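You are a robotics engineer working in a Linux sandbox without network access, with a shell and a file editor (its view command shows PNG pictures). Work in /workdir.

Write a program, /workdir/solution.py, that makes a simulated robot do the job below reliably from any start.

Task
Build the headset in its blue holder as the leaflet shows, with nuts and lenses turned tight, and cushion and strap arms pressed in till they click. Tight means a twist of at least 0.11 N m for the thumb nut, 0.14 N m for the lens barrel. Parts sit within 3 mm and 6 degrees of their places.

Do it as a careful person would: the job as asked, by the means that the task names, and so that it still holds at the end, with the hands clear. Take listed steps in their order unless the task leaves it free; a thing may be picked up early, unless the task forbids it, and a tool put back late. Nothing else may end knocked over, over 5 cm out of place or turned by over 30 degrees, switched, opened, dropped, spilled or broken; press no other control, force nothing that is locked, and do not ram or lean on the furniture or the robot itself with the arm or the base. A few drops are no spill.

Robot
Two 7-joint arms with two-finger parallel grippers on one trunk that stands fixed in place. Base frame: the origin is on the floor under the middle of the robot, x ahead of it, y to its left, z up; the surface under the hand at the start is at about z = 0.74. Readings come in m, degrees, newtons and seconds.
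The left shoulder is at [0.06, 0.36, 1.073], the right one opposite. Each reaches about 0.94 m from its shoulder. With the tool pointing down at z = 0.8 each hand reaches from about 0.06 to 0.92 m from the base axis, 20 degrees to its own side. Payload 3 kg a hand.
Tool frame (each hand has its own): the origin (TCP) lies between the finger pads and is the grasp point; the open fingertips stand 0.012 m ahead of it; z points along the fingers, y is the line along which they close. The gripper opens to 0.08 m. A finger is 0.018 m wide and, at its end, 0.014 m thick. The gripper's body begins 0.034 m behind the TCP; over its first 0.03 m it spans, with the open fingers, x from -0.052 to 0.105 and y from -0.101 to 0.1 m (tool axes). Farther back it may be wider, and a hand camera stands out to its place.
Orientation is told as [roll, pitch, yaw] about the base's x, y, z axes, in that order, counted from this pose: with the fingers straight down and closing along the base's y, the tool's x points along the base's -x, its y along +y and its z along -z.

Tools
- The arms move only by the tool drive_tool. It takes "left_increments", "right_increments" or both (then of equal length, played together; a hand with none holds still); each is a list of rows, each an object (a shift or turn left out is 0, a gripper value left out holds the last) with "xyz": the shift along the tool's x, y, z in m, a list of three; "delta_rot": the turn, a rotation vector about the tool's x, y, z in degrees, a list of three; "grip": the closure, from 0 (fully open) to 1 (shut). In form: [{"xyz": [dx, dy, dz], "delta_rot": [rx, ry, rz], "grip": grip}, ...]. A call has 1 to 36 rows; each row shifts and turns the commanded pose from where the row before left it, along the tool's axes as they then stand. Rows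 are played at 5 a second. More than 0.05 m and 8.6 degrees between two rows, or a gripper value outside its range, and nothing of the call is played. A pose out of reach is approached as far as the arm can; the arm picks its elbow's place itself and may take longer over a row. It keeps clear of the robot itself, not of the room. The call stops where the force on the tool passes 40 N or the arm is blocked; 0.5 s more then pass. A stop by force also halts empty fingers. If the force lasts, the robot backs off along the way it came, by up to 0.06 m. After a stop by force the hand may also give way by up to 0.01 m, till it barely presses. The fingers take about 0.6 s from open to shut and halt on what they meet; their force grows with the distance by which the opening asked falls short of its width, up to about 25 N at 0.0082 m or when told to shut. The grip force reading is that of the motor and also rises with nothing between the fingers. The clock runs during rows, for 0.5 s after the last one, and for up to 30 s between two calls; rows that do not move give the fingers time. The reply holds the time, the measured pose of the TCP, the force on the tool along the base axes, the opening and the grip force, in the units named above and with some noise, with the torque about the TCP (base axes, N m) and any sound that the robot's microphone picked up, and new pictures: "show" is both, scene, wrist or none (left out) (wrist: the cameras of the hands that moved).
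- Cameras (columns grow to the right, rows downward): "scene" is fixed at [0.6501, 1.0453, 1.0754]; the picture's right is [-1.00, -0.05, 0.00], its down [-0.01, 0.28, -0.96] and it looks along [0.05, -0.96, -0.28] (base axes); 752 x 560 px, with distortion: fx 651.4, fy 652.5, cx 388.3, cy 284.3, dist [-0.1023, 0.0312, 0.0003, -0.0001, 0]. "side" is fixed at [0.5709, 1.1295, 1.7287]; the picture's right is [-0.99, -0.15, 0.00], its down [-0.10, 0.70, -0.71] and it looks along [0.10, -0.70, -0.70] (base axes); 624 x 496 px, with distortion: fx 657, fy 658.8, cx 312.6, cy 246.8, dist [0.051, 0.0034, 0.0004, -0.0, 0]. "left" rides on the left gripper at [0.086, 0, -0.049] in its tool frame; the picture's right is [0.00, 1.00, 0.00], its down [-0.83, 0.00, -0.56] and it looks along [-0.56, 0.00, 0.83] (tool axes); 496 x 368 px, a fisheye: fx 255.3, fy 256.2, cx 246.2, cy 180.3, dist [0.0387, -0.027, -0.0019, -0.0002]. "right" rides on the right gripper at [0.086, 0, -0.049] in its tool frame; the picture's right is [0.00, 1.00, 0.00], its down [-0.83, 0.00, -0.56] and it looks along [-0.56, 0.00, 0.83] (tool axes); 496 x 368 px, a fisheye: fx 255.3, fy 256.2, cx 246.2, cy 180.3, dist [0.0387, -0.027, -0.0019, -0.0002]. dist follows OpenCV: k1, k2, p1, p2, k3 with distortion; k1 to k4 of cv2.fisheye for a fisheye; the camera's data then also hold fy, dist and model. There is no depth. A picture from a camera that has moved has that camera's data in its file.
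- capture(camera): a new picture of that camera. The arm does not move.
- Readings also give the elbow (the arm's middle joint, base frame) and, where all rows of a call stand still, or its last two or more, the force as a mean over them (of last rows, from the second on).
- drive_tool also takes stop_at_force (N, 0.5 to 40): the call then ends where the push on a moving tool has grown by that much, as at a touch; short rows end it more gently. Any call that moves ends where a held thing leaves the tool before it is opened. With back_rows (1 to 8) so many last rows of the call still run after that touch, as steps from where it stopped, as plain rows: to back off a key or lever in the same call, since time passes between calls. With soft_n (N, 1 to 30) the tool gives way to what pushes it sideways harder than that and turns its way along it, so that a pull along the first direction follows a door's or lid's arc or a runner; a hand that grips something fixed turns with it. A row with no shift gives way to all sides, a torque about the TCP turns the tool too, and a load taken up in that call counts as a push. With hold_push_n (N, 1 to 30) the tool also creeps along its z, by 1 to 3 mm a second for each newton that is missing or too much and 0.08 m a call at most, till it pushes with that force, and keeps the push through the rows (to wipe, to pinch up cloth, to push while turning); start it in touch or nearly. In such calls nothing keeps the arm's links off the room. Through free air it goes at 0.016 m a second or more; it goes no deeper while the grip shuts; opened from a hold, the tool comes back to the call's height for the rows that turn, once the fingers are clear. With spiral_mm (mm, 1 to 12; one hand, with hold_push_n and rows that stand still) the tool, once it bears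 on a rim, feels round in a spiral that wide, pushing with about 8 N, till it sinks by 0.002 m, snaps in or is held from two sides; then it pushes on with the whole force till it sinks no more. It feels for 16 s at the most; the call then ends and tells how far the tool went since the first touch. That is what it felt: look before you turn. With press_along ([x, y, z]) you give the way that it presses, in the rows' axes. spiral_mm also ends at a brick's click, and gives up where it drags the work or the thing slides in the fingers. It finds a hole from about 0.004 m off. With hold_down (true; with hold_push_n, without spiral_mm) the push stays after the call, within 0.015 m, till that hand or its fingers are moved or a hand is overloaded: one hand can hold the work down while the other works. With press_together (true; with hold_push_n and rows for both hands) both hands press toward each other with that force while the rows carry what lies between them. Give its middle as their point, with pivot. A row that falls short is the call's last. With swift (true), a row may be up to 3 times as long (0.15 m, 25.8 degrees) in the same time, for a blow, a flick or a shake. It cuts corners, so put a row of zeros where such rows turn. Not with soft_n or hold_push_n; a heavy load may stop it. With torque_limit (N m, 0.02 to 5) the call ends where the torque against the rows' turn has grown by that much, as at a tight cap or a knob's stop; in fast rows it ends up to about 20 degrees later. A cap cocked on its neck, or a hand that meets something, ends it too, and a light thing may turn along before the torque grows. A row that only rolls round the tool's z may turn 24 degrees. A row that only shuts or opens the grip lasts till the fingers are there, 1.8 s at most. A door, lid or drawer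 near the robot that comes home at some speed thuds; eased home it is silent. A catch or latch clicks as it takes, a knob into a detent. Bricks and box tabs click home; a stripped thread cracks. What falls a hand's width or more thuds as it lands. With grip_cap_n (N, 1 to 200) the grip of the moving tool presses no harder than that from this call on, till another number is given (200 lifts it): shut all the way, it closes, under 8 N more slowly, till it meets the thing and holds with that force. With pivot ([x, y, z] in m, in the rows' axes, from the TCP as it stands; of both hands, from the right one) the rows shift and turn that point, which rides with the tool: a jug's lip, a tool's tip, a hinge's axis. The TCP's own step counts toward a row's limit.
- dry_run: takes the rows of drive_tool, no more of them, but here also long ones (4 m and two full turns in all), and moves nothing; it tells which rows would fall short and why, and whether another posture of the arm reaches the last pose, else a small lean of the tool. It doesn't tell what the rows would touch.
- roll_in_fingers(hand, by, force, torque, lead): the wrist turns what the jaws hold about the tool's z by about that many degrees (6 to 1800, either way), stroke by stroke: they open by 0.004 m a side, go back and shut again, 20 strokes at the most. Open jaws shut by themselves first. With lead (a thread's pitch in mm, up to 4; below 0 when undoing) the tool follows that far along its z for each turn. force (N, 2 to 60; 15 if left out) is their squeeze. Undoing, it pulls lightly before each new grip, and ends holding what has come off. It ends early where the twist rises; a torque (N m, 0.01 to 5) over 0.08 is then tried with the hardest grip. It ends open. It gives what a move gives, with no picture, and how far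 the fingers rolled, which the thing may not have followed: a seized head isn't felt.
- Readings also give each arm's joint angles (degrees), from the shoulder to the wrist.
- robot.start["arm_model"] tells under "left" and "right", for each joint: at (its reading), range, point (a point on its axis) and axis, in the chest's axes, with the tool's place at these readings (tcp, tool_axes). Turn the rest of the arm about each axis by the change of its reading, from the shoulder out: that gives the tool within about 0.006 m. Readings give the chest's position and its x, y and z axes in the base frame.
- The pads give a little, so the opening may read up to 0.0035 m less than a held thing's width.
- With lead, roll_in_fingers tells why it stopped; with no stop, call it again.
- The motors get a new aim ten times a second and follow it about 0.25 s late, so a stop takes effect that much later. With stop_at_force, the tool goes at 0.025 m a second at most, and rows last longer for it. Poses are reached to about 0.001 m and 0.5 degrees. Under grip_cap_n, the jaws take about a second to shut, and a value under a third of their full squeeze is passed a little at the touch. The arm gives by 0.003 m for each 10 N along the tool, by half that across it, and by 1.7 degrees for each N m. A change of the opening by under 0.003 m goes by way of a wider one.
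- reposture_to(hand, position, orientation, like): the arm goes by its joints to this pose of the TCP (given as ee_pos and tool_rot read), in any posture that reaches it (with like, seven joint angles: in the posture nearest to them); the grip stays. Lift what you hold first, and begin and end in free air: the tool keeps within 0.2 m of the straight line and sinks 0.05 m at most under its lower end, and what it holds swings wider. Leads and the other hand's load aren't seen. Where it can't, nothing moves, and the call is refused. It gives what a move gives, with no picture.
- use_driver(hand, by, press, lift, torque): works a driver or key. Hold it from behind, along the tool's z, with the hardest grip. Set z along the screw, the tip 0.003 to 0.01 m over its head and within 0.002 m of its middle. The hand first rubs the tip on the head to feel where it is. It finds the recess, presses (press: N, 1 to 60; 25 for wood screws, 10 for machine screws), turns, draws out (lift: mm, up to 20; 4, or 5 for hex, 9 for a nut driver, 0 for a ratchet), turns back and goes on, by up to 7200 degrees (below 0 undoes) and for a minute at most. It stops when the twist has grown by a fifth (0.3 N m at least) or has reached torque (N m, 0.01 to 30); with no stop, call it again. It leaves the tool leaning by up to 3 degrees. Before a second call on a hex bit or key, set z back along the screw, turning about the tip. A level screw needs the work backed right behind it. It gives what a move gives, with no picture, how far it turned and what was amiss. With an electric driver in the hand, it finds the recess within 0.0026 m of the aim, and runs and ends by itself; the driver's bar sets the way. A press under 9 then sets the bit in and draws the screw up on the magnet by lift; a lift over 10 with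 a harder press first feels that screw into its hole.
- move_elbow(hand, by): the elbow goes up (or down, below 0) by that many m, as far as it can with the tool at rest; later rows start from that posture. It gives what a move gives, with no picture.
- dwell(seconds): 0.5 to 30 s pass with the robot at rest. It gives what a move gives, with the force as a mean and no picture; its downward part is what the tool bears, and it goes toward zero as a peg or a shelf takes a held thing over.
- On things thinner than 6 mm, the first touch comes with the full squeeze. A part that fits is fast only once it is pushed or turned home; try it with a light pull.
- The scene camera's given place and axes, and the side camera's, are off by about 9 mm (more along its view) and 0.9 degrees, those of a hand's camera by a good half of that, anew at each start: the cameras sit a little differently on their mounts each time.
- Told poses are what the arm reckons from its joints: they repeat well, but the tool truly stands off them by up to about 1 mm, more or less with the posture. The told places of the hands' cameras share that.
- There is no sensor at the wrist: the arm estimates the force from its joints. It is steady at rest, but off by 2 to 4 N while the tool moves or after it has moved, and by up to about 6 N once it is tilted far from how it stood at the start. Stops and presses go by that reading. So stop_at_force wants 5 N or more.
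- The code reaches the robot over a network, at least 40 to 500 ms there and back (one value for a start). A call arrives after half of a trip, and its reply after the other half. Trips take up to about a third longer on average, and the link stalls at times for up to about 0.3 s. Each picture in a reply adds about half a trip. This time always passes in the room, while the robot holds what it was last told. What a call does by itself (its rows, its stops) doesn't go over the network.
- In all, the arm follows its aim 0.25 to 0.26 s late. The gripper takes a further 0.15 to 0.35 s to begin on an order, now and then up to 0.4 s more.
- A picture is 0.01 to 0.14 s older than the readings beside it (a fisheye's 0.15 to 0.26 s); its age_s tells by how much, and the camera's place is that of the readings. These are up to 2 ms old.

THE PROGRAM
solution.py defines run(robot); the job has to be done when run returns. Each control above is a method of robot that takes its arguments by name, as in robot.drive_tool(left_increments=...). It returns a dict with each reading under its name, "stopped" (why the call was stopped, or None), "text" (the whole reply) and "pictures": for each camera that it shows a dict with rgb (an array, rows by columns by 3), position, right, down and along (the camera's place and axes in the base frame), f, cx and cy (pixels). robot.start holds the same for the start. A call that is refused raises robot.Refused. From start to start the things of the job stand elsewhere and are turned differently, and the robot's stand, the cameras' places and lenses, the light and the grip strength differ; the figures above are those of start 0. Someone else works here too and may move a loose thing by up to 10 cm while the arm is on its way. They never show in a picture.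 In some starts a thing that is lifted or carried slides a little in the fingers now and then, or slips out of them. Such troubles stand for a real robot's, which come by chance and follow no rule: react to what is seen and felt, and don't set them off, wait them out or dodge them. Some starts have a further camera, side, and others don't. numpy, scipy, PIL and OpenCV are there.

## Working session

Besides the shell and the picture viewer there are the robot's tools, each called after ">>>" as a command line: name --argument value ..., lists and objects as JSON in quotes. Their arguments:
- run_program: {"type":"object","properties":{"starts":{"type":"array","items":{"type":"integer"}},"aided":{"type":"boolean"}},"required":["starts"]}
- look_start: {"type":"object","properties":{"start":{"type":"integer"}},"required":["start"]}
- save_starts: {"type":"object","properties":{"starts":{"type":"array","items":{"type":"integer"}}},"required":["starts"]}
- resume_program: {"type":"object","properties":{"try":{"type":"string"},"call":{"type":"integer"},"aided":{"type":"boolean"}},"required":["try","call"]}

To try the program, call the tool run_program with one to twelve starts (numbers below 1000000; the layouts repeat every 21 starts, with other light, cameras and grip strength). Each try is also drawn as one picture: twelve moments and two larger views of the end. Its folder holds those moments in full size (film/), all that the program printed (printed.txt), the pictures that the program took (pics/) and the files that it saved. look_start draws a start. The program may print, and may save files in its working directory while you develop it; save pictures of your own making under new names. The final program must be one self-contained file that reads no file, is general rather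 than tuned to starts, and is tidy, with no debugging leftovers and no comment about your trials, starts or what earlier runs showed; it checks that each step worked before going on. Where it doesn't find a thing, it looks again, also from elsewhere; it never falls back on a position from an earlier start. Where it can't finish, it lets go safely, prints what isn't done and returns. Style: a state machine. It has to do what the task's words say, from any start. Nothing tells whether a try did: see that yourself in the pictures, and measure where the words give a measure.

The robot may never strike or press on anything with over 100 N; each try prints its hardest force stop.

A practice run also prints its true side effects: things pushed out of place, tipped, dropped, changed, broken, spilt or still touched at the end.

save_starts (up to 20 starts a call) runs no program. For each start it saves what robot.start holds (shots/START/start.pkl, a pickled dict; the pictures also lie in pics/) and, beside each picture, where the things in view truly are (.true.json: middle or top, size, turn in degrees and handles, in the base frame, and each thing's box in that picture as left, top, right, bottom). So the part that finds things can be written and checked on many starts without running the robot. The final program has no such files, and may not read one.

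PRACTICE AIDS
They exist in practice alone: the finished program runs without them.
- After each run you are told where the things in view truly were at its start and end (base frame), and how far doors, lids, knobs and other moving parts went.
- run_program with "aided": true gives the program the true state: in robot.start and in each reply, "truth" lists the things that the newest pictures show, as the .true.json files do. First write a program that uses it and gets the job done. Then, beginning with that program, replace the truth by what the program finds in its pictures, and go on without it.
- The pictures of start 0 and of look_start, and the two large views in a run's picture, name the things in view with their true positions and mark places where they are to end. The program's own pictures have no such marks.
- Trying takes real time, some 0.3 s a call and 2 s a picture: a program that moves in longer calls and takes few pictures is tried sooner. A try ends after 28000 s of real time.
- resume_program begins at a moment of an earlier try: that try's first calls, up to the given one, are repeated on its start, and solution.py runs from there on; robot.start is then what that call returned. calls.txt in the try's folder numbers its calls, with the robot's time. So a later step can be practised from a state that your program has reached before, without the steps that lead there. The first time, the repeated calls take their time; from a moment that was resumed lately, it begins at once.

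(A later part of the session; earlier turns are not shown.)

```bash
cd /workdir; cat src/30_models.py; cat dev/harness.py; cat dev/lg.sh dev/ev.py dev/fv.py dev/ck.py
```

```text
# The headset's frame: x runs along it, y from the nose to the brow, z up from the bench.
STUD = 73.0
EYE = (32.0, 7.0)
PLATE = 6.0
POCKET = (47.0, -33.5)
BAY = 39.0
SOCKET = 99.5
BROW = [(62.4 + 29.6 * math.sin(a), -18.4 - 29.6 * math.cos(a)) for a in np.radians(np.arange(0, 91, 22.5))]
BROW += [(u, -v) for u, v in BROW[::-1]]
VISOR = mirrored([(5, -28), (12, -32), (20, -44), (28, -48)] + BROW)
BARE = dict(crease=0, sides=0, foot=0)


def cover_shape(shape=None):
    """The front cover with its studs and camera pockets, alone or added to a shape."""
    shape = shape or Shape(4.0)
    shape.bulk(VISOR, 6, 21, [inset(VISOR, 3)])
    shape.mark(VISOR, 21, 1)
    shape.mark(inset(VISOR, 3)[::-1], 21, 1, 0.6)
    shape.bulk(VISOR, 6, 11)
    for side in (-1, 1):
        shape.prism(rectangle(side * STUD, 5, 9.6, 41.6), 11, 15, sign=1, top=0.4, crease=0.4, sides=0, foot=0)
        shape.prism(circle(side * STUD, 0, 2.5, 12), 15, 55, top=0, crease=0, sides=0.4, foot=0)
        shape.bulk(circle(side * STUD, 0, 2.5, 12), 15, 60)
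        shape.mark(circle(side * POCKET[0], POCKET[1], 5, 12), 11.2, -1, 2.0)
        shape.bulk(rectangle(side * POCKET[0], POCKET[1], 21.2, 21.2), 11, 16.5,
                   [rectangle(side * POCKET[0], POCKET[1], 17, 17)])
    shape.swatch('white', grid(0, 10, 110, 30, 5, 2), 11)
    return shape.finish()


def holder_shape():
    """The blue holder with the front cover between its posts."""
    shape = Shape(4.0)
    plate = rectangle(0, 0, 235.4, 135.4)
    shape.prism(plate, 0, 6, top=0.6, **BARE)
    for side, (u, v) in itertools.product((-1, 1), ((50, -54.6), (50, 54.6), (98.6, 0))):
        shape.prism(circle(side * u, v, 6.1, 12), 6, 15.5, sign=-1, crease=0)
    shape.swatch('blue', around(inset(plate, 4), 28), 6)
    shape.swatch('blue', [(0, -40), (0, -46), (0, -52), (-8, -46), (8, -46)], 6)
    return cover_shape(shape)


def camera_shape():
    shape = Shape(1.5, 90)
    shape.prism(rectangle(0, 0, 15.4, 15.4), 0, 15.5, sides=1.0, foot=0.6)
    shape.mark(rectangle(0, 0, 9.2, 9.2), 16.2, -1)
    shape.swatch('orange', around(rectangle(0, 0, 12.5, 12.5), 8), 15.5)
    shape.swatch('bench', circle(0, 0, 24, 8), 0)
    return shape.finish()


def board_shape():
    shape = Shape(3.0)
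    shape.prism(rectangle(0, 0, 160, 56), 0, 2, crease=0, sides=0, foot=1.0)
    shape.prism(rectangle(0, 0, 16, 32), 2, 12.5, top=0.3, **BARE)
    for u, length, width in (-BAY, 49, 37), (BAY, 41, 41):
        bay = rectangle(u, 0, length, width)
        shape.prism(inset(bay, -2), 2, 5.5, [bay], sign=-1, top=0.4, crease=0, sides=0, foot=0.4)
        shape.walls(bay[::-1], 2, 5.5, sign=-1, top=0.4, crease=0, sides=0, foot=0.4)
    for side in (-1, 1):
        shape.mark(circle(side * STUD, -PLATE, 5.1, 12), 2, 1, 2.0)
    shape.swatch('green', grid(-BAY, 0, 36, 22, 4, 3) + grid(BAY, 0, 26, 26, 3, 3) + grid(0, 15, 146, 0, 2, 1), 2)
    shape.swatch('bench', around(rectangle(0, 0, 172, 68), 16), 0)
    return shape.finish()


def battery_shape():
    shape = Shape(2.5, 180)
    shape.prism(rectangle(0, 0, 47, 35), 0, 9.4)
    for side in (-1, 1):
        shape.line((side * 17, -17, 9.4), (side * 17, 17, 9.4))
        shape.swatch('brass', grid(side * 20.3, 0, 0, 26, 1, 4), 9.4)
    shape.swatch('label', grid(0, 0, 26, 26, 2, 3), 9.4)
    return shape.finish()


def fan_shape():
    shape = Shape(2.5, 90)
    outline = mirrored([(18, -19.6), (19.6, -18), (19.6, 18), (18, 19.6)])
    shape.prism(outline, 0, 9, sign=-1, top=0, crease=0, foot=1.0)
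    shape.walls(outline, 0, 9, **BARE)
    shape.mark(circle(0, 0, 7.8, 16), 9, 1)
    shape.swatch('dark', grid(0, 0, 32, 32, 4, 4), 9)
    shape.swatch('bench', around(rectangle(0, 0, 60, 60), 12), 0)
    return shape.finish()


def carrier_shape():
    shape = Shape(3.0)
    shape.prism(rectangle(0, 0, 160, 55.6), 11, 14, crease=0.7, sides=0, foot=0.3)
    for side in (-1, 1):
        shape.bulk(rectangle(side * STUD, 0, 14, 44), 0, 11)
        bay = rectangle(side * EYE[0], EYE[1] - PLATE, 44.8, 44.8)
        shape.prism(inset(bay, -2.5), 14, 17.5, [bay], sign=-1, top=0, crease=0, sides=0, foot=0.3)
        shape.walls(bay[::-1], 14, 17.5, sign=-1, top=0, crease=0, sides=0, foot=0.6)
        shape.mark(circle(side * STUD, -PLATE, 3.5, 12), 14, -1, 2.0)
        shape.swatch('grey', grid(side * EYE[0], 0, 30, 30, 3, 3) + grid(side * 69, 12, 10, 18, 2, 2), 14)
    shape.swatch('bench', around(rectangle(0, 0, 184, 80), 16), 0)
    return shape.finish()


def screen_shape():
    shape = Shape(2.5, 90)
    shape.prism(rectangle(0, 0, 44, 44), 0, 9, top=0.4, crease=0.4)
    shape.mark(rectangle(0, 0, 40.5, 40.5), 9, -1)
    shape.swatch('navy', grid(0, 0, 32, 32, 4, 4), 9)
    shape.swatch('bench', around(rectangle(0, 0, 64, 64), 8), 0)
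    return shape.finish()


def housing_shape():
    shape = Shape(3.5)
    eyes = [circle(side * EYE[0], EYE[1], 21.3) for side in (-1, 1)]
    shape.prism(VISOR, 0, 34, [inset(VISOR, 2.7)], sign=1, sides=0.3, foot=0.1)
    shape.walls(inset(VISOR, 2.7)[::-1], 25.9, 34, sign=1, crease=0.3, sides=0)
    shape.bulk(VISOR, 22, 25.5, eyes)
    for side, eye in zip((-1, 1), eyes):
        shape.prism(circle(side * EYE[0], EYE[1], 23.8), 25.5, 31.3, [eye], top=0.4, crease=0.4, sides=0, foot=0)
        shape.mark(eye[::-1], 31.3, 0, 0.5)
        shape.mark(circle(side * STUD, 0, 3.5, 8), 26.2, -1, 2.0)
        slot = rectangle(side * SOCKET, 0, 9, 18.5)
        shape.prism(rectangle(side * SOCKET, 0, 15.8, 25.1), 12, 31.8, [slot], sign=1, sides=0.3, foot=0.2)
        shape.mark(slot[::-1], 31.8, 1, 1.5)
        shape.swatch('dark', [(side * u, v) for u, v in ((0, 36), (20, 37), (45, 36), (66, 28), (74, 14), (74, -16),
                                                         (62, -32), (40, -32), (4, -16))], 30)
    shape.swatch('white', around(inset(VISOR, 1.5), 20), 34)
    return shape.finish()


def nut_shape():
    shape = Shape(1.5, 0)
    shape.prism(circle(0, 0, 7.9), 7, 17.2, sides=1.0, foot=0.3)
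    shape.prism(circle(0, 0, 6.1), 0, 7, top=0, crease=0, sides=0.3, foot=0.3)
    shape.mark(circle(0, 0, 2.8, 12), 17.2, -1, 2.0)
    shape.swatch('brass', circle(0, 0, 5.3, 8), 17.2)
    shape.swatch('bench', circle(0, 0, 22, 8), 0)
    return shape.finish()


def lens_shape():
    shape = Shape(2.5, 0)
    bore = circle(0, 0, 18.9, 36)
    shape.prism(circle(0, 0, 24.5, 48), 7.3, 20.2, [bore], sign=-1, top=0, crease=1.0, sides=0.7, foot=0.7)
    shape.prism(circle(0, 0, 23.5, 48), 20.2, 21.5, [bore], sign=-1, **BARE)
    shape.walls(bore[::-1], 17.4, 21.5, top=0.5, crease=0.8, sides=0, foot=0.3)
    shape.bulk(circle(0, 0, 19.3), 0, 16.5)
    shape.swatch('teal', np.r_[circle(0, 0, 13, 8), circle(0, 0, 6, 4)], 19)
    shape.swatch('dark', circle(0, 0, 22, 8), 21)
    shape.swatch('bench', circle(0, 0, 42, 8), 0)
    return shape.finish()


def cushion_shape():
    shape = Shape(3.5)
    rim = mirrored([(28, -48), (44, -48)] + BROW + [(44, 48), (28, 48), (14, 48)])
    across = np.abs(inset(rim, 6)[:, 0]) / 86
    height = 28.3 - 2.4 * across + 22.4 * across ** 2
    outer, inner = np.c_[inset(rim, 4.4), height], np.c_[inset(rim, 8.3), height - 2.2]
    for a, b in itertools.pairwise(range(len(rim))):
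        along = unit(rim[b] - rim[a])
        face = np.array([along[1], -along[0], 0])
        shape.line(outer[a], outer[b], bulge=3.7)
        shape.line(inner[b], inner[a], bulge=6.0)
        shape.line([*rim[a], 5.4], [*rim[b], 5.4], -1, 0.7, face)
        shape.line([*inset(rim, 5.7)[b], 0.5], [*inset(rim, 5.7)[a], 0.5], -1, 0.7, -face)
        top = 4 * round(min(height[a], height[b]) / 4)
        for near, far, low in (0.6, 5, 0), (2.5, 12, top - 5):
            shape.bulk(np.r_[inset(rim, near)[[a, b]], inset(rim, far)[[b, a]]], low, top)
    middle = np.c_[inset(rim, 7), height + 3]
    for level in 33, 41, 50:
        shape.swatch('foam', middle[np.abs(middle[:, 2] - level) < 4.5, :2], level)
    shape.swatch('bench', grid(0, 0, 80, 0, 5, 1) + grid(0, -41, 24, 0, 5, 1), 0)
    return shape.finish()


def strap_shape():
    shape = Shape(2.5)
    shape.prism(rectangle(10.4, 0, 96.8, 24.2), 0, 10.8, sign=1)
    shape.prism(np.array([(-38, 9), (-55.4, 9), (-59.5, 6.8), (-59.5, -6.8), (-55.4, -9), (-38, -9)]),
                1.7, 9.6, sign=-1, crease=0, foot=0.7)
    shape.mark(rectangle(49.9, 0, 3.9, 17.9), 10.9, -1)
    shape.swatch('white', grid(-25, 0, 18, 14, 3, 2) + grid(30, 0, 22, 14, 3, 2), 10.8)
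    shape.swatch('dark', grid(-49, 0, 12, 10, 2, 2), 9.6)
    shape.swatch('bench', grid(0, 0, 90, 46, 4, 2), 0)
    return shape.finish()


LEAN = frame(turn([60, 0, 0]), [0, 0, 5])


def leaflet_shape():
    """The leaflet as it is seen, from the middle of its foot."""
    shape = Shape(8.0, cell=2.0)
    corners = apply(LEAN, [(-209, 0, 0), (209, 0, 0), (209, 299, 0), (-209, 299, 0)])
    for a, b in zip(corners, np.roll(corners, -1, 0)):
        shape.line(a, b, 1)
    shape.bulk(rectangle(0, 30, 400, 10), 0, 5)
    for up, us in (6, np.linspace(-200, 200, 21)), (40, (-202, -60, 202)), (80, (-202, -60, 202)):
        _, v, z = apply(LEAN, [0, up, 0])
        shape.swatch('white', [(u, v) for u in us], z)
    shape.swatch('bench', grid(0, -12, 440, 0, 16, 1) + grid(0, 15, 450, 20, 2, 3), 0)
    return shape.finish()


def stand_shape():
    """The room that the leaflet and its stand take up, in the plane of the sheet."""
    shape = Shape(100.0, cell=2.0)
    shape.prism(rectangle(0, 145, 430, 320), -120, 2)
    return shape.finish()


def brink_shape():
    """What lies beyond the edges of the bench, in the holder's frame."""
    shape = Shape(1000.0, cell=4.0)
    shape.prism(rectangle(0, 50, 1700, 900), -40, -1, [rectangle(0, 80, 1184, 640)])
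    return shape.finish()
"""dev wrapper: logs calls and fits, checkpoints the job at each state, resumes"""
import sys,os,pickle,json,time,io,traceback,glob
sys.path.insert(0,'/workdir/dev')
import numpy as np, sol
from sol import *
np.set_printoptions(suppress=True,linewidth=220,precision=2)
LOG=open('log.txt','w'); FITS=[]; REPLIES=[]
def log(*a): print(*a,file=LOG,flush=True)
def f(x,n=1): return '['+' '.join(('%.*f'%(n,v)) for v in np.ravel(x))+']'
def short(t):
    for a,b in (('stopped in row','STOP'),(' (left hand)',''),(' (right hand)',''),(': the force on the tool changed by as much as was asked',' force'),("; the commanded pose now lies on the row's line, as far along as the tool got",''),('; the commanded pose is now the measured one',' cmd=meas')): t=t.replace(a,b)
    return t
class Wrap:
    def __init__(s,robot,n): s.r=robot; s.start=robot.start; s.n=n; s.job=None; s.Refused=robot.Refused
    def __getattr__(s,name):
        def call(**k):
            s.n+=1
            try: r=getattr(s.r,name)(**k)
            except Exception as e: log('#%d'%s.n,name,'REFUSED',e); raise
            for p in r.get('pictures',{}).values(): p['n']=s.n
            h=k.get('hand') or k.get('camera') or ('left' if 'left_increments' in k else 'right')
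            o=' '.join('%s=%s'%(a.replace('stop_at_force','saf'),b) for a,b in k.items() if 'increments' not in a and a not in('hand','camera','press_along'))
            extra=[l for l in r['text'].split('\n') if l.strip() and not l.startswith(('left_','right_','chest ','t:')) and 'allow a turn' not in l and 'pics/' not in l]
            if h+'_ee_pos' in r:
                ax=Rotation.from_euler('xyz',r[h+'_tool_rot'],degrees=True).as_matrix()@DOWN; T=frame(ax,np.array(r[h+'_ee_pos'])*1e3); j=s.job; rel=''
                if j is not None and j.held is not None and j.plan is not None: rel='pg'+f(np.r_[(inverse(j.holder)@T@j.held)[:3,3]-(inverse(j.holder)@j.plan.goal)[:3,3],turn_of(inverse(j.holder)@T@j.held@inverse(j.plan.goal)@j.holder)],2)
                log('  #%d %.0fs'%(s.n,r['t']),h[0].upper(),name if name!='drive_tool' else '%dr'%len(k[h+'_increments']),o or '',f(T[:3,3]),rel or f(r[h+'_tool_rot']),'w%.1f'%(r[h+'_width']*1e3),'F',f(r[h+'_ft_force']),'Tz %.2f'%r[h+'_torque'][2],'q7 %.0f'%r[h+'_joint angles'][6],short(' | '.join(extra))[:400])
            if r.get('stopped') and 'changed by as much' not in r['stopped']: log('      STOPPED',r['stopped'])
            if name=='capture' and 'truth' in r and s.job.plan is not None:
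                j=s.job; T=r['truth']; T=T['things'] if isinstance(T,dict) else T; w=j.part.kind.name.split()[-1]; near=j.plan.arm.pose[:2,3]
                hit=sorted([t for t in T if t['name'].endswith(w)],key=lambda t:np.hypot(*(np.array(t['centre'][:2])*1e3-near)))[:1]
                for t in hit: log('      TRUE',t['name'],t['centre'],'yaw',t['yaw'],'tilt',t['tilt'],t['foot_top_z'])
            elif h+'_ee_pos' not in r and name!='capture': log('  #%d'%s.n,name,' | '.join(extra)[:400])
            return r
        return call
def names(job):
    d={id(p.kind.shape):p.kind.name for p in job.places}; d.update({id(job.holder_shape):'holder',id(job.cover_shape):'cover',id(job.stand_shape):'stand',id(job.leaflet_shape):'leaflet'}); return d
def shapes(job):
    d={p.kind.name:p.kind.shape for p in job.places}; d.update(holder=job.holder_shape,stand=job.stand_shape,leaflet=job.leaflet_shape); return d
def save(job,state,n):
    class P(pickle.Pickler):
        def persistent_id(s,o):
            if isinstance(o,Kind): return ('kind',o.name)
            if isinstance(o,Place): return ('place',o.name)
            if isinstance(o,Arm): return ('arm',o.hand)
    os.makedirs('ck',exist_ok=True)
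    d={k:v for k,v in vars(job).items() if k not in('arms','places','views') and not isinstance(v,Shape)}
    P(open('ck/%d.pkl'%n,'wb')).dump((d,[p.filled for p in job.places],[a.mount for a in job.arms],state))
def load(job,path):
    class U(pickle.Unpickler):
        def persistent_load(s,i): return {'kind':{p.kind.name:p.kind for p in job.places},'place':{p.name:p for p in job.places},'arm':{a.hand:a for a in job.arms}}[i[0]][i[1]]
    d,fl,ms,state=U(open(path,'rb')).load(); vars(job).update(d)
    for p,x in zip(job.places,fl): p.filled=x is not None and x is not False
    for a,m in zip(job.arms,ms): a.mount=m
    return state
def main(robot,resume=None,until=None,patch=None):
    n=resume[1] if resume else 0
    w=Wrap(robot,n); w.start=dict(w.start); w.start.setdefault('pictures',{})
    if resume and 'left_ee_pos' not in w.start: w.start=dict(w.dwell(seconds=.5))
    job=Job(w); w.job=job; N=names(job); state='find_holder'
    if resume: state=load(job,'/workdir/runs/%s/ck/%d.pkl'%resume); log('resumed',resume,state)
    raw=sol.align
    def al(view,things,about,sigma,*a,**k):
        r=raw(view,things,about,sigma,*a,**k); st=[x.name for x in traceback.extract_stack()]
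        if 'sightings' not in st and 'calibrate' not in st:
            log('     fit p%s'%view.picture.get('n'),N.get(id(things[0][0])),'sup %.2f n%d'%(r.support,r.count),f(six_of(inverse(about)@r.change@about),2))
            FITS.append((view.picture.get('n'),view.tool,view.mount,view.width,[(N.get(id(s)),r.change@p) for s,p in things],[(N.get(id(s)),p) for s,p in (a[0] if a else k.get('others',()))]))
        return r
    sol.align=al
    raw2=sol.sightings
    def si(view,shape,*a,**k):
        r=raw2(view,shape,*a,**k)
        if state in('relocate','search') and [x for x in r if x.merit>.15] and shape is job.part.kind.shape or state in('find_holder','find_leaflet'): log('     seen p%s'%view.picture.get('n'),N.get(id(shape)),[(round(x.merit,2),f(six_of(x.pose)[[0,1,5]],0)) for x in r if x.merit>.1])
        return r
    sol.sightings=si; sol.print=lambda *a:(print(*a),log(*a))
    if patch: patch(job,log)
    t0=time.time()
    try:
        while state:
            save(job,state,w.n); P=job.plan
            log('%s @%d'%(state.upper(),w.n),*([job.place.name,'<-',job.part.kind.name,P.arm.hand,'tilt',P.grasp.tilt,'final' if P.final else 'stage','cost %.1f'%P.cost,'open',P.opening,f(six_of(job.part.pose)[[0,1,5]])] if state=='approach' else []))
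            if until and until(job,state): break
            was=state
            state=job.step(getattr(job,state))
            state=state and state.__name__
            if was=='survey':
                log('  mounts',[f(six_of(inverse(MOUNT)@a.mount),2) for a in job.arms],'holder',f(six_of(job.holder),2)); log('  parts',[(p.kind.name.split()[-1],None if p.pose is None else f(np.r_[p.pose[:2,3],yaw_of(p.pose)],0)) for p in job.loose])
            if was=='find_leaflet': log('  leaflet',f(six_of(job.stand@inverse(LEAN))))
    except Stuck as e: log('STUCK',e); print('STUCK',e)
    except Exception: log(traceback.format_exc()); print(traceback.format_exc()[-1500:])
    finally: pickle.dump(FITS,open('fits.pkl','wb'))
    print('done',[p.name for p in job.places if p.filled][-1:],'calls',w.n,'real %.0f'%(time.time()-t0))
#!/bin/bash
# lg.sh RUN[_N] [from-pattern] [width]
r=${1%%_*}; s=${1#$r}; s=${s#_}; s=${s#start}
grep -v "^CHOOSE\|^CARRY\|^PICK" /workdir/runs/$(printf %03d $((10#$r)))_start${s:-*}/log.txt | sed -n "/${2:-.}/,\$p" | cut -c1-${3:-170}
"""compact list of the unusual events of runs"""
import sys,re,glob
for pat in sys.argv[1:]:
  a=pat.split('_')
  for f in sorted(glob.glob('/workdir/runs/%03d_start%s/log.txt'%(int(a[0]),a[1] if len(a)>1 else '*'))):
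    out=[]; cur=''; prev=''; tight=0
    for l in open(f):
        w=l.split()
        if not w: continue
        if l.startswith('APPROACH'):
            x=l.split('<-')[1].split(); i=x.index('tilt'); cur=x[i-2][:3]+x[i-1][0].upper()
            if 'stage' in l: out.append('>'+cur)
        if w[0] in('RELOCATE','RECOVER','BACK_OFF','PUT_BACK','SEARCH','PRESS','GIVE_UP','DRAG','RESEAT','RIGHT_UP') or w[0]=='INSERT' and prev=='INSERT' or w[0]=='CHOOSE' and prev=='APPROACH': out.append('%s:%s%s'%(cur,w[0].lower(),w[1]))
        if w[0]=='TIGHTEN': tight+=1
        if w[0]=='INSPECT' and tight: out+=['%s:tight%d'%(cur,tight)] if tight>1 else []; tight=0
        if w[0]=='STOPPED' and 'rose to' not in l: out.append('[%s]'%' '.join(w[1:])[:90])
        for k in('thud','crack','out of reach','REFUSED','Traceback'):
            if k in l: out.append('[%s %s]'%(k,w[0]))
        if re.match('[A-Z_]+ @',l): prev=w[0]
    s=' '.join(out); print(f.split('/')[3],s[:1500])
"""fv.py RUN cols n[,n..] : overlays of the logged fits for capture call numbers"""
import sys; sys.path.insert(0,'/workdir/dev')
from dv import *
import re
NAMES=dict(KIND,**{'fan':'fan','battery':'battery','holder':'holder','cover':'cover'})
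def run_dir(r):
    a=str(r).split('_'); return glob.glob('/workdir/runs/%03d_%s'%(int(a[0]),'start'+a[1].replace('start','') if len(a)>1 else '*'))[0]
def pic_files(r):
    d=run_dir(r); fs=sorted(glob.glob(d+'/pics/*t.png'),key=lambda f:int(f.split('/')[-1].split('_')[0]))
    caps=[int(l.split()[0]) for l in open(d+'/calls.txt') if 'capture' in l]
    return dict(zip(caps[::-1],fs[::-1]))
def fits(r): return pickle.load(open(run_dir(r)+'/fits.pkl','rb'))
def th(l): return [(SH[NAMES[n]],p) for n,p in l if n in NAMES]
def getview(r,n):
    for m,tool,mount,width,things,others in fits(r):
        if m==n: return View(common.loadpic(pic_files(r)[n]),tool,mount,width)
if __name__=='__main__':
    r=sys.argv[1]; cols=int(sys.argv[2]); pf=pic_files(r); F=fits(r); ims=[]
    W=1500//cols
    for a in sys.argv[3:]:
        raw=a.endswith('r'); n=int(a.rstrip('r'))
        if raw:
            im=cv2.imread(pf[n]); im=cv2.resize(im,None,fx=W/496,fy=W/496,interpolation=cv2.INTER_CUBIC); cv2.putText(im,a,(3,14),0,.5,(0,0,255),1); ims.append(im); continue
        for m,tool,mount,width,things,others in F:
            if m==n:
                im=overlay(View(common.loadpic(pf[n]),tool,mount,width),th(things),th(others),size=(W,W*3//4)); cv2.putText(im,'%d %s'%(n,things[0][0]),(3,14),0,.5,(0,255,255),1); ims.append(im)
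    montage(ims,cols,'/workdir/v/a.png')
import sys,os; sys.path.insert(0,'/workdir/dev')
os.chdir('/tmp')
import harness, glob, common
from sol import *
def job_at(r,n=None):
    a=str(r).split('_'); d=glob.glob('/workdir/runs/%03d_%s'%(int(a[0]),'start'+a[1].replace('start','') if len(a)>1 else '*'))[0]
    if n is None: n=max(int(f.split('/')[-1][:-4]) for f in glob.glob(d+'/ck/*.pkl'))
    class R: start=dict(common.start(0),pictures={})
    job=Job(R); st=harness.load(job,d+'/ck/%d.pkl'%n); return job,st
```

```bash
cd /workdir; cat src/10_geometry.py src/20_shape.py src/40_vision.py
```

```text
# ---------------------------------------------------------------- geometry

def placed(x=0.0, y=0.0, z=0.0, yaw=0.0):
    """An upright pose."""
    c, s = math.cos(math.radians(yaw)), math.sin(math.radians(yaw))
    return np.array([[c, -s, 0, x], [s, c, 0, y], [0, 0, 1, z], [0, 0, 0, 1.0]])


def frame(axes, origin):
    pose = np.eye(4)
    pose[:3, :3], pose[:3, 3] = axes, origin
    return pose


def turn(vector):
    """The rotation matrix of a rotation vector in degrees."""
    return cv2.Rodrigues(np.radians(np.asarray(vector, float)))[0]


def turn_of(axes):
    return Rotation.from_matrix(axes[:3, :3]).as_rotvec(degrees=True)


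def motion(six):
    """A pose from a shift and a rotation vector."""
    return frame(turn(six[3:]), six[:3])


def six_of(pose):
    return np.r_[pose[:3, 3], turn_of(pose)]


def inverse(pose):
    return np.linalg.inv(pose)


def apply(pose, points):
    return np.asarray(points, float) @ pose[:3, :3].T + pose[:3, 3]


def shifted(pose, shift):
    return frame(pose[:3, :3], pose[:3, 3] + shift)


def raised(pose, height):
    return shifted(pose, [0, 0, height])


def levelled(pose, z):
    return placed(*pose[:2, 3], z, yaw_of(pose))


def yaw_of(pose):
    return math.degrees(math.atan2(pose[1, 0] - pose[0, 1], pose[0, 0] + pose[1, 1]))


def tilt_of(pose):
    return math.degrees(math.acos(min(1.0, max(-1.0, pose[2, 2]))))


def wrap(angle, period=360.0):
    return (angle + period / 2) % period - period / 2


def unit(vector):
    return vector / np.maximum(np.linalg.norm(vector, axis=-1, keepdims=True), 1e-9)


def distance(a, b):
    return float(np.linalg.norm(a[:3, 3] - b[:3, 3]))


def rectangle(u, v, length, width):
    return np.array([[1, -1], [1, 1], [-1, 1], [-1, -1]]) * [length / 2, width / 2] + [u, v]


def circle(u, v, radius, sides=24):
    angles = np.arange(sides) * 2 * np.pi / sides
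    return np.c_[u + radius * np.cos(angles), v + radius * np.sin(angles)]


def mirrored(half):
    """A closed outline from its right half, given from front to back."""
    half = np.array(half, float)
    return np.r_[half, half[::-1] * [-1, 1]]


def inset(outline, by):
    along = unit(np.roll(outline, -1, 0) - outline)
    inward = np.c_[-along[:, 1], along[:, 0]]
    both = inward + np.roll(inward, 1, 0)
    return outline + by * both / np.sum(both * inward, 1, keepdims=True)
# ---------------------------------------------------------------- models of things

UP, NOWHERE = (0, 0, 1), (0, 0, 0)


class Shape:
    """A rigid thing in its own frame: upright prisms, and the edges a camera sees of them.

    An edge's sign is 1 where the thing's side of it is the brighter, -1 where it is the
    darker and 0 where that depends on the light.
    """

    BORDER = 40.0

    def __init__(self, spacing, period=360, cell=0.5):
        """spacing lies between edge samples; after a turn by the period (0: any) it is the same."""
        self.spacing, self.period, self.cell = spacing, period, cell
        self.samples, self.prisms, self.swatches = [], [], {}
        self.lines = 0

    def line(self, a, b, sign=0, weight=1.0, seen=NOWHERE, unseen=NOWHERE, bulge=0.0):
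        """A straight edge that counts while one face looks toward the camera and another away.

        With a bulge it is the right-hand outline of a rod of that radius.
        """
        a, b = np.array(a, float), np.array(b, float)
        length = np.linalg.norm(b - a)
        margin = 1.0 if length > 9 else 0.0
        count = max(1, round((length - 2 * margin) / self.spacing)) if weight else 0
        for s in margin + (np.arange(count) + 0.5) / max(count, 1) * (length - 2 * margin):
            self.samples.append([*(a + (b - a) * s / length), *((b - a) / length), sign, weight,
                                 *seen, *unseen, bulge, self.lines])
        self.lines += 1

    def mark(self, outline, z, sign=0, weight=1.0):
        """A level outline, with the thing on the left of its way."""
        for a, b in zip(outline, np.roll(outline, -1, 0)):
            self.line([*a, z], [*b, z], sign, weight, UP)

    def walls(self, outline, low, high, sign=0, top=1.0, crease=0.5, sides=0.5, foot=0.5):
        """The edges of upright walls, weighted by kind; a crease is a top edge over a wall in view."""
        ends = np.roll(outline, -1, 0)
        along = unit(ends - outline)
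        outward = np.c_[along[:, 1], -along[:, 0], np.zeros(len(along))]
        for a, b, before, face in zip(outline, ends, np.roll(outward, 1, 0), outward):
            self.line([*a, high], [*b, high], sign, top, UP, face)
            self.line([*a, high], [*b, high], 1, crease, UP, -face)
            self.line([*a, low], [*b, low], sign if sign < 0 else 0, foot, face)
            self.line([*a, low], [*a, high], sign if sign < 0 else 0, sides, before, face)
            self.line([*a, high], [*a, low], sign if sign < 0 else 0, sides, face, before)

    def prism(self, outline, low, high, holes=(), **edges):
        """A solid with the edges of its outer walls."""
        self.bulk(outline, low, high, holes)
        self.walls(outline, low, high, **edges)

    def bulk(self, outline, low, high, holes=()):
        """A solid that hides and obstructs."""
        self.prisms.append((low, high, outline, holes))

    def swatch(self, colour, points, z):
        """Places where the thing shows a known colour."""
        self.swatches.setdefault(colour, []).extend((u, v, z) for u, v in points)

    def finish(self):
        table = np.array(self.samples)
        self.points, self.tangents = table[:, :3], table[:, 3:6]
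        self.signs, self.weights = table[:, 6], table[:, 7]
        self.faces = table[:, 8:14].reshape(-1, 2, 3)
        self.bulges = table[:, 14:15]
        self.ids = table[:, 15].astype(int)
        corners = np.concatenate([outline for _, _, outline, _ in self.prisms])
        self.height = max(high for _, high, _, _ in self.prisms)
        self.radius = float(np.linalg.norm(corners, axis=1).max())
        self.origin = corners.min(0) - self.BORDER
        bottom = min(low for low, _, _, _ in self.prisms)
        self.box = np.array([[*corners.min(0), bottom], [*corners.max(0), self.height]]) + [[-self.BORDER], [self.BORDER]]
        self.extent = float(np.linalg.norm(np.abs(self.box).max(0) - self.BORDER)) + self.BORDER
        size = np.ceil((corners.max(0) + self.BORDER - self.origin) / self.cell).astype(int)
        layers = {}
        for low, high, outline, holes in self.prisms:
            mask = np.zeros(4 * size[::-1], np.uint8)
            for ring, value in [(outline, 255)] + [(hole, 0) for hole in holes]:
                cells = np.round((ring - self.origin) / self.cell * 4 - 0.5).astype(np.int32)
                cv2.fillPoly(mask, [cells], value)
            mask = cv2.resize(mask, tuple(size), interpolation=cv2.INTER_AREA) > 160
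            layers[low, high] = layers.get((low, high), False) | mask
        self.layers = []
        for (low, high), mask in layers.items():
            outside, inside = ndimage.distance_transform_edt(~mask), ndimage.distance_transform_edt(mask)
            field = np.where(mask, 0.5 - inside, outside - 0.5) * self.cell
            self.layers.append((low, high, field.astype(np.float32).T))
        return self

    def clearance(self, points):
        """How far points in the thing's frame are from it; negative inside, BORDER at most."""
        size = self.layers[0][2].shape
        cells = np.floor((points[..., :2] - self.origin) / self.cell).astype(int)
        i, j = np.clip(cells[..., 0], 0, size[0] - 1), np.clip(cells[..., 1], 0, size[1] - 1)
        least = np.full(points.shape[:-1], self.BORDER)
        for low, high, field in self.layers:
            across = field[i, j]
            over = np.maximum(points[..., 2] - high, low - points[..., 2])
            gap = np.hypot(np.maximum(across, 0), np.maximum(over, 0))
            least = np.minimum(least, gap + np.minimum(np.maximum(across, over), 0))
        return least

    def hides(self, points, eye):
        """Which points, in the thing's frame, it hides from the eye."""
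        way = unit(eye - points)
        hidden = np.zeros(len(points), bool)
        nearest = np.clip(-np.sum(points * way, 1), 0, None)
        near = np.linalg.norm(points + way * nearest[:, None], axis=1) < self.radius + self.height
        index = np.flatnonzero(near)
        reach = np.linalg.norm(eye - points[index], axis=1)
        gone = np.full(len(index), 1.0)
        for _ in range(40):
            if not len(index):
                break
            gap = self.clearance(points[index] + way[index] * gone[:, None])
            hidden[index[gap < -0.3]] = True
            gone = gone + np.maximum(gap, 1.0)
            going = (gap >= -0.3) & (gone < reach)
            index, gone, reach = index[going], gone[going], reach[going]
        return hidden


def grid(u, v, length, width, columns, rows):
    us = np.linspace(-length / 2, length / 2, columns) if columns > 1 else [0]
    vs = np.linspace(-width / 2, width / 2, rows) if rows > 1 else [0]
    return [(u + a, v + b) for a in us for b in vs]


def around(outline, count):
    """Points spread evenly along a closed outline."""
    ring = np.r_[outline, outline[:1]]
    run = np.r_[0, np.cumsum(np.linalg.norm(np.diff(ring, axis=0), axis=1))]
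    at = (np.arange(count) + 0.5) / count * run[-1]
    return np.c_[np.interp(at, run, ring[:, 0]), np.interp(at, run, ring[:, 1])]
# ---------------------------------------------------------------- seeing

GAMMA = 2.2
# Colours as logarithms of brightness, red to green and blue to green, all against the bench's:
# where the colour lies when it is dull, where when it glares, and how far it scatters.
COLOURS = {
    'bench': ((-0.5, -0.01, 0.01), (0.2, 0.0, 0.0), (0.12, 0.025, 0.03)),
    'blue': ((-0.6, -0.34, 0.39), (-0.05, -0.2, 0.22), (0.2, 0.05, 0.06)),
    'brass': ((-0.65, 0.25, -1.3), (0.45, 0.06, -0.2), (0.3, 0.05, 0.13)),
    'dark': ((-1.9, -0.04, 0.07), (-0.55, -0.04, 0.07), (0.2, 0.06, 0.07)),
    'foam': ((-0.5, -0.05, 0.09), (-0.05, -0.05, 0.09), (0.15, 0.03, 0.04)),
    'green': ((-0.75, -0.72, -0.28), (-0.25, -0.3, -0.1), (0.25, 0.1, 0.08)),
    'grey': ((-0.15, -0.05, 0.09), (0.25, -0.05, 0.08), (0.12, 0.025, 0.03)),
    'label': ((-0.1, -0.05, 0.08), (0.6, -0.01, 0.02), (0.1, 0.03, 0.04)),
    'navy': ((-1.4, -0.26, 0.6), (-0.5, -0.08, 0.2), (0.3, 0.07, 0.08)),
    'orange': ((-0.45, 0.38, -0.46), (0.1, 0.2, -0.16), (0.22, 0.05, 0.07)),
    'teal': ((-0.85, -0.26, 0.16), (0.1, -0.16, 0.12), (0.2, 0.05, 0.05)),
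    'white': ((0.2, -0.03, 0.05), (0.6, 0.0, 0.0), (0.1, 0.04, 0.05)),
}
BENCH_Z = 740.0
BENCH_LOW, BENCH_HIGH = np.array([490.0, -650.0]), np.array([1000.0, 750.0])


def plane_points(low, high, step, z):
    """A level grid of points, indexed by x and y."""
    x, y = np.meshgrid(np.arange(low[0], high[0], step), np.arange(low[1], high[1], step), indexing='ij')
    return np.stack([x, y, np.full(x.shape, z)], -1)


def gripper_boxes(width):
    """The gripper as boxes in the tool's frame, each a low and a high corner; fingers first."""
    boxes = []
    for side in (-1, 1):
        for half, inner, outer, back, tip in ((9, 0, 14.5, -4, 12), (9.5, 8, 19, -12, -4),
                                              (10, 12, 24, -20, -12), (10.5, 0, 27.5, -34, -20)):
            ys = sorted([side * (width / 2 + inner), side * (width / 2 + outer)])
            boxes.append(((-half, ys[0], back), (half, ys[1], tip)))
    boxes += [((-23, -102, -110), (23, 102, -34)), ((-53, -18, -84), (-23, 18, -43)),
              ((74, -17, -84), (113, 17, -47))]
    return np.array(boxes, float)


class View:
    """A picture of a hand's camera, with where it was taken from and what hides things in it."""

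    def __init__(self, picture, tool, mount, width):
        self.picture, self.tool, self.width = picture, tool, width
        self.rgb = np.ascontiguousarray(picture['rgb'])
        self.smooth = cv2.GaussianBlur((self.rgb.astype(np.float32) / 255) ** GAMMA, (0, 0), 0.6)
        self.focal = np.array([picture['f'], picture.get('fy', picture['f'])])
        self.centre = np.array([picture['cx'], picture['cy']])
        self.remount(mount)
        self.tones, self.maps = None, {}

    def likeness(self, colour):
        """A map of how much the picture looks like one of the colours, from 0 to 1."""
        if self.tones is None:
            logs = np.log(cv2.GaussianBlur(self.rgb.astype(np.float32), (0, 0), 0.7) + 6)
            tones = np.dstack([logs.mean(-1), logs[..., 0] - logs[..., 1], logs[..., 2] - logs[..., 1]])
            points = plane_points(BENCH_LOW + [20, 170], BENCH_HIGH - [20, 170], 8, BENCH_Z).reshape(-1, 3)
            points = points[self.shows(points)]
            points = points[np.argsort(np.linalg.norm(points - self.eye, axis=1))[:2500]]
            bench = self.sample(tones, self.project(points)[None])[0] if len(points) else tones[180]
            self.tones = tones - np.median(bench, 0)
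        if colour not in self.maps:
            dull, glaring, scatter = np.array(COLOURS[colour], np.float32)
            off, span = (self.tones - dull) / scatter, (glaring - dull) / scatter
            off -= np.clip(off @ span / (span @ span), 0, 1)[..., None] * span
            self.maps[colour] = 1 / (1 + np.sum(off * off, -1) / 6) ** 3
        return self.maps[colour]

    def colour_match(self, shape, pose, others=()):
        """How well the colours of a thing at this pose are borne out."""
        shares = []
        for colour, points in shape.swatches.items():
            points = apply(pose, points)
            values = self.sample(self.likeness(colour), self.project(points)[None])[0]
            shares.append(np.where(self.shows(points, others), values, 0.25).mean())
        return float(np.prod(shares) ** (1 / len(shares)))

    def remount(self, mount):
        self.mount = mount
        self.camera = self.tool @ mount
        self.eye = self.camera[:3, 3]

    def project(self, points):
        q = (points - self.eye) @ self.camera[:3, :3]
        r = np.maximum(np.hypot(q[..., 0], q[..., 1]), 1e-9)
        angle = np.minimum(np.arctan2(r, q[..., 2]), 1.35)
        k, square = self.picture['dist'], angle * angle
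        bent = angle * (1 + square * (k[0] + square * (k[1] + square * (k[2] + square * k[3]))))
        return q[..., :2] * (bent / r)[..., None] * self.focal + self.centre

    def sample(self, image, pixels):
        pixels = pixels.astype(np.float32)
        return cv2.remap(image, pixels[..., 0], pixels[..., 1], cv2.INTER_LINEAR, borderMode=cv2.BORDER_REPLICATE)

    def shows(self, points, things=()):
        """Which points are in the picture and hidden neither by the gripper nor by the things."""
        pixels = self.project(points)
        seen = np.all((pixels > 5) & (pixels < np.array(self.rgb.shape[1::-1]) - 6), -1)
        seen &= np.linalg.norm((pixels - self.centre) / self.focal, axis=-1) < 1.0
        eye = self.mount[:3, 3]
        way = apply(inverse(self.tool), points) - eye
        way = np.where(np.abs(way) < 1e-6, 1e-6, way)
        for low, high in gripper_boxes(self.width)[:9]:
            a, b = (low - 1.2 - eye) / way, (high + 1.2 - eye) / way
            enter, leave = np.minimum(a, b).max(-1), np.maximum(a, b).min(-1)
            seen &= ~((enter < leave) & (enter < 1) & (leave > 0))
        for shape, pose in things:
            back = inverse(pose)
            seen[seen] = ~shape.hides(apply(back, points[seen]), apply(back, self.eye))
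        return seen

    def edges(self, things, others=()):
        """The edge samples of the things that are in view: points, tangents, signs, weights."""
        found = []
        for shape, pose in things:
            to_eye = apply(inverse(pose), self.eye) - shape.points
            facing = np.einsum('nkj,nj->nk', shape.faces, to_eye)
            keep = (facing[:, 0] >= 0) & (facing[:, 1] <= 0)
            keep &= np.abs(np.sum(unit(to_eye) * shape.tangents, 1)) < 0.96
            points = apply(pose, shape.points + shape.bulges * unit(np.cross(shape.tangents, to_eye)))
            keep[keep] = self.shows(points[keep], list(things) + list(others))
            found.append(np.c_[points, shape.tangents @ pose[:3, :3].T, shape.signs, shape.weights, shape.ids][keep])
        return np.concatenate(found)

    def profiles(self, edges, reach):
        """The picture's contrast across each edge sample, at every half pixel out to the reach."""
        pixels = self.project(edges[:, :3])
        along = unit(self.project(edges[:, :3] + 0.5 * edges[:, 3:6]) - pixels)
        across = np.c_[along[:, 1], -along[:, 0]]
        steps = np.arange(-reach - 0.5, reach + 0.6, 0.5)
        line = pixels[:, None] + steps[None, :, None] * across[:, None]
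        colour = sum(self.sample(self.smooth, line + k * along[:, None]) for k in (-1.2, 0, 1.2)) / 3
        slope = colour[:, 2:] - colour[:, :-2]
        bright = slope.mean(-1)
        hue = np.linalg.norm(slope - bright[..., None], axis=-1)
        sign = edges[:, 6:7]
        contrast = np.where(sign == 0, np.hypot(bright, hue), np.maximum(sign * bright, 0))
        level = colour[:, 1:-1].mean(-1) ** (1 / GAMMA)
        strength = contrast / (contrast + GAMMA * level ** (GAMMA - 1) * (0.004 + 0.025 * level) + 1e-6)
        return across, contrast, strength

    def shifts(self, points, across, about):
        """How far each edge sample moves across itself, in pixels, for each motion of a frame."""
        pixels = self.project(points)
        gradient = np.stack([np.sum((self.project(points + 0.1 * axis) - pixels) * across, 1) / 0.1
                             for axis in about[:3, :3].T], 1)
        return np.c_[gradient, np.radians(np.cross(apply(inverse(about), points), gradient))]


def nearest_peaks(contrast, strength):
    """For each profile, the offset in pixels of its best peak near the middle, and its strength."""
    offsets = (np.arange(contrast.shape[1]) - contrast.shape[1] // 2) * 0.5
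    peak = (contrast[:, 1:-1] >= contrast[:, :-2]) & (contrast[:, 1:-1] > contrast[:, 2:])
    merit = peak * strength[:, 1:-1] * np.exp(-0.5 * (offsets[1:-1] / 1.6) ** 2)
    best, rows = merit.argmax(1) + 1, np.arange(len(contrast))
    before, at, after = (contrast[rows, best + k] for k in (-1, 0, 1))
    fine = 0.25 * (before - after) / np.minimum(before - 2 * at + after, -1e-6)
    return offsets[best] + np.clip(fine, -0.25, 0.25), strength[rows, best] * (merit.max(1) > 0)


GUESSES = special.ndtri(qmc.Halton(6, seed=0).random(2000).clip(0.01, 0.99)) * 1.2
Fit = collections.namedtuple('Fit', 'change support count information')


def align(view, things, about, sigma, others=(), search=True):
    """The common motion of the things that best lays their edges on those in the picture.

    sigma is the expected shift along and turn about each axis of the frame 'about'. The result's
    change is that motion in the base frame, its support the share of edges that were found.
    """
    sigma = np.array(sigma, float)
    edges = view.edges(things, others)
    if len(edges) < 8:
        return Fit(np.eye(4), 0.0, 0, np.zeros((6, 6)))

    def moved(six):
        change = about @ motion(six) @ inverse(about)
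        return change, np.c_[apply(change, edges[:, :3]), edges[:, 3:6] @ change[:3, :3].T, edges[:, 6:]]

    six = np.zeros(6)
    for scale in (1.0, 0.45, 0.18) if search else ():
        now = moved(six)[1][::max(1, len(edges) // 200)]
        across, _, strength = view.profiles(now, 20)
        rates = view.shifts(now[:, :3], across, about)
        step = scale * math.sqrt(np.mean(np.sum((rates * sigma) ** 2, 1)))
        strength = ndimage.gaussian_filter1d(strength ** 2, max(0.5, 0.5 * step), axis=1)
        tries = np.r_[np.zeros((1, 6)), GUESSES * sigma * scale]
        cells = np.clip(np.rint(2 * tries @ rates.T).astype(int) + 40, 0, 80)
        merit = strength[np.arange(len(now)), cells] @ now[:, 7] / now[:, 7].sum()
        six = six + tries[np.argmax(merit - 0.002 * np.sum(((six + tries) / sigma) ** 2, 1))]
    if search:
        change = moved(six)[0]
        edges = view.edges([(shape, change @ pose) for shape, pose in things], others)
        if len(edges) < 8:
            return Fit(np.eye(4), 0.0, 0, np.zeros((6, 6)))
        edges = moved(six_of(inverse(motion(six))))[1]
    for tolerance in 1.5, 1.0, 0.7, 0.5, 0.5:
        change, now = moved(six)
        across, contrast, strength = view.profiles(now, 4)
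        offsets, strength = nearest_peaks(contrast, strength)
        rates = np.c_[view.shifts(now[:, :3], across, about), now[:, 6]]
        bloom, extra = 0.0, np.zeros(7)
        for _ in range(3):
            weights = now[:, 7] * strength ** 2 / (1 + ((offsets - rates @ extra) / tolerance) ** 2) ** 2
            weights = weights * 3.0 / (1 + len(now) / 150)
            information = rates.T @ (rates * weights[:, None])
            prior = 1 / np.r_[sigma, 0.3] ** 2
            extra = np.linalg.solve(information + np.diag(prior),
                                    rates.T @ (weights * offsets) - prior * np.r_[six, bloom])
        six = six + extra[:6]
    found = strength * np.exp(-0.5 * ((offsets - rates @ extra) / 0.7) ** 2)
    support = float(np.average(found, weights=now[:, 7]))
    information = information[:6, :6] - np.outer(information[:6, 6], information[6, :6]) / (information[6, 6] + prior[6])
    return Fit(moved(six)[0], support, len(now), information)


def colour_peaks(view, shape, z, low, high, count, yaws):
    """The upright poses between two corners of the bench where a thing's colours match best."""
    step = 2.0 if shape.radius < 40 else 3.5
    rim = int((shape.radius + 20) / step) + 2
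    low, high = np.maximum(low, view.eye[:2] - 520), np.minimum(high, view.eye[:2] + 520)
    if np.any(high - low < 2 * step):
        return []
    cells = plane_points(low - rim * step, high + rim * step, step, z)
    size = np.array(cells.shape[:2]) - 2 * rim
    seen = view.shows(cells[::3, ::3].reshape(-1, 3)).reshape(cells[::3, ::3].shape[:2])
    seen = np.repeat(np.repeat(seen, 3, 0), 3, 1)[:cells.shape[0], :cells.shape[1]]
    layers = {}
    for colour, points in shape.swatches.items():
        for height in {point[2] for point in points}:
            values = view.sample(view.likeness(colour), view.project(cells + [0, 0, height]))
            layers[colour, height] = np.where(seen, values, np.float32(0.15))
    yaws = np.arange(*yaws or (0, max(shape.period, 1)), min(15.0, math.degrees(1.6 * step / shape.radius)))
    best, best_yaw = np.zeros(size, np.float32), np.zeros(size)
    for yaw in yaws:
        match = np.ones(size, np.float32)
        for colour, points in shape.swatches.items():
            total = np.zeros(size, np.float32)
            for (i, j), point in zip(np.rint(apply(placed(yaw=yaw), points)[:, :2] / step).astype(int) + rim, points):
                total += layers[colour, point[2]][i:i + size[0], j:j + size[1]]
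            match *= total / len(points)
        best_yaw[match > best] = yaw
        best = np.maximum(best, match)
    best = cv2.GaussianBlur(best, (0, 0), 0.8) ** (1 / len(shape.swatches))
    peaks = []
    for _ in range(count):
        i, j = np.unravel_index(best.argmax(), size)
        if best[i, j] < 0.3:
            break
        peaks.append(placed(*cells[i + rim, j + rim], best_yaw[i, j]))
        cv2.circle(best, (int(j), int(i)), int(min(shape.radius + 5, 30) / step), 0, -1)
    return peaks


Sighting = collections.namedtuple('Sighting', 'merit pose')
LYING = (2.5, 2.5, 0.3, 0.1, 0.1, 5.0)


def lying(shape, doubt):
    """How far off a thing that lies on the bench may be, along and about each axis."""
    return doubt, doubt, 0.3, 0.1, 0.1, min(5.0, math.degrees(doubt / shape.radius)) if shape.period else 0.01


def sighting(view, shape, guess, sigma, others=()):
    """A thing's pose near a guess, and how well its edges and colours bear it out."""
    sigma = np.array(sigma, float)
    sigma[5] = min(sigma[5], math.degrees(sigma[0] / shape.radius)) if shape.period else 0.01
    fit = align(view, [(shape, guess)], guess, sigma, others)
    pose = fit.change @ guess
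    return Sighting(fit.support * view.colour_match(shape, pose, others), pose)


def sightings(view, shape, z, low=BENCH_LOW, high=BENCH_HIGH, count=3, sigma=LYING, others=(), yaws=None):
    """Where the picture shows such a thing lying between two corners of the bench, best first."""
    turns = [0] if yaws else {0: [0], 90: [0, 22, 45, 67], 180: [0], 360: [0, 180]}[shape.period]
    found = [max((sighting(view, shape, guess @ placed(yaw=yaw), sigma, others) for yaw in turns),
                 key=lambda seen: seen.merit) for guess in colour_peaks(view, shape, z, low, high, count, yaws)]
    return sorted(found, key=lambda seen: -seen.merit)
```

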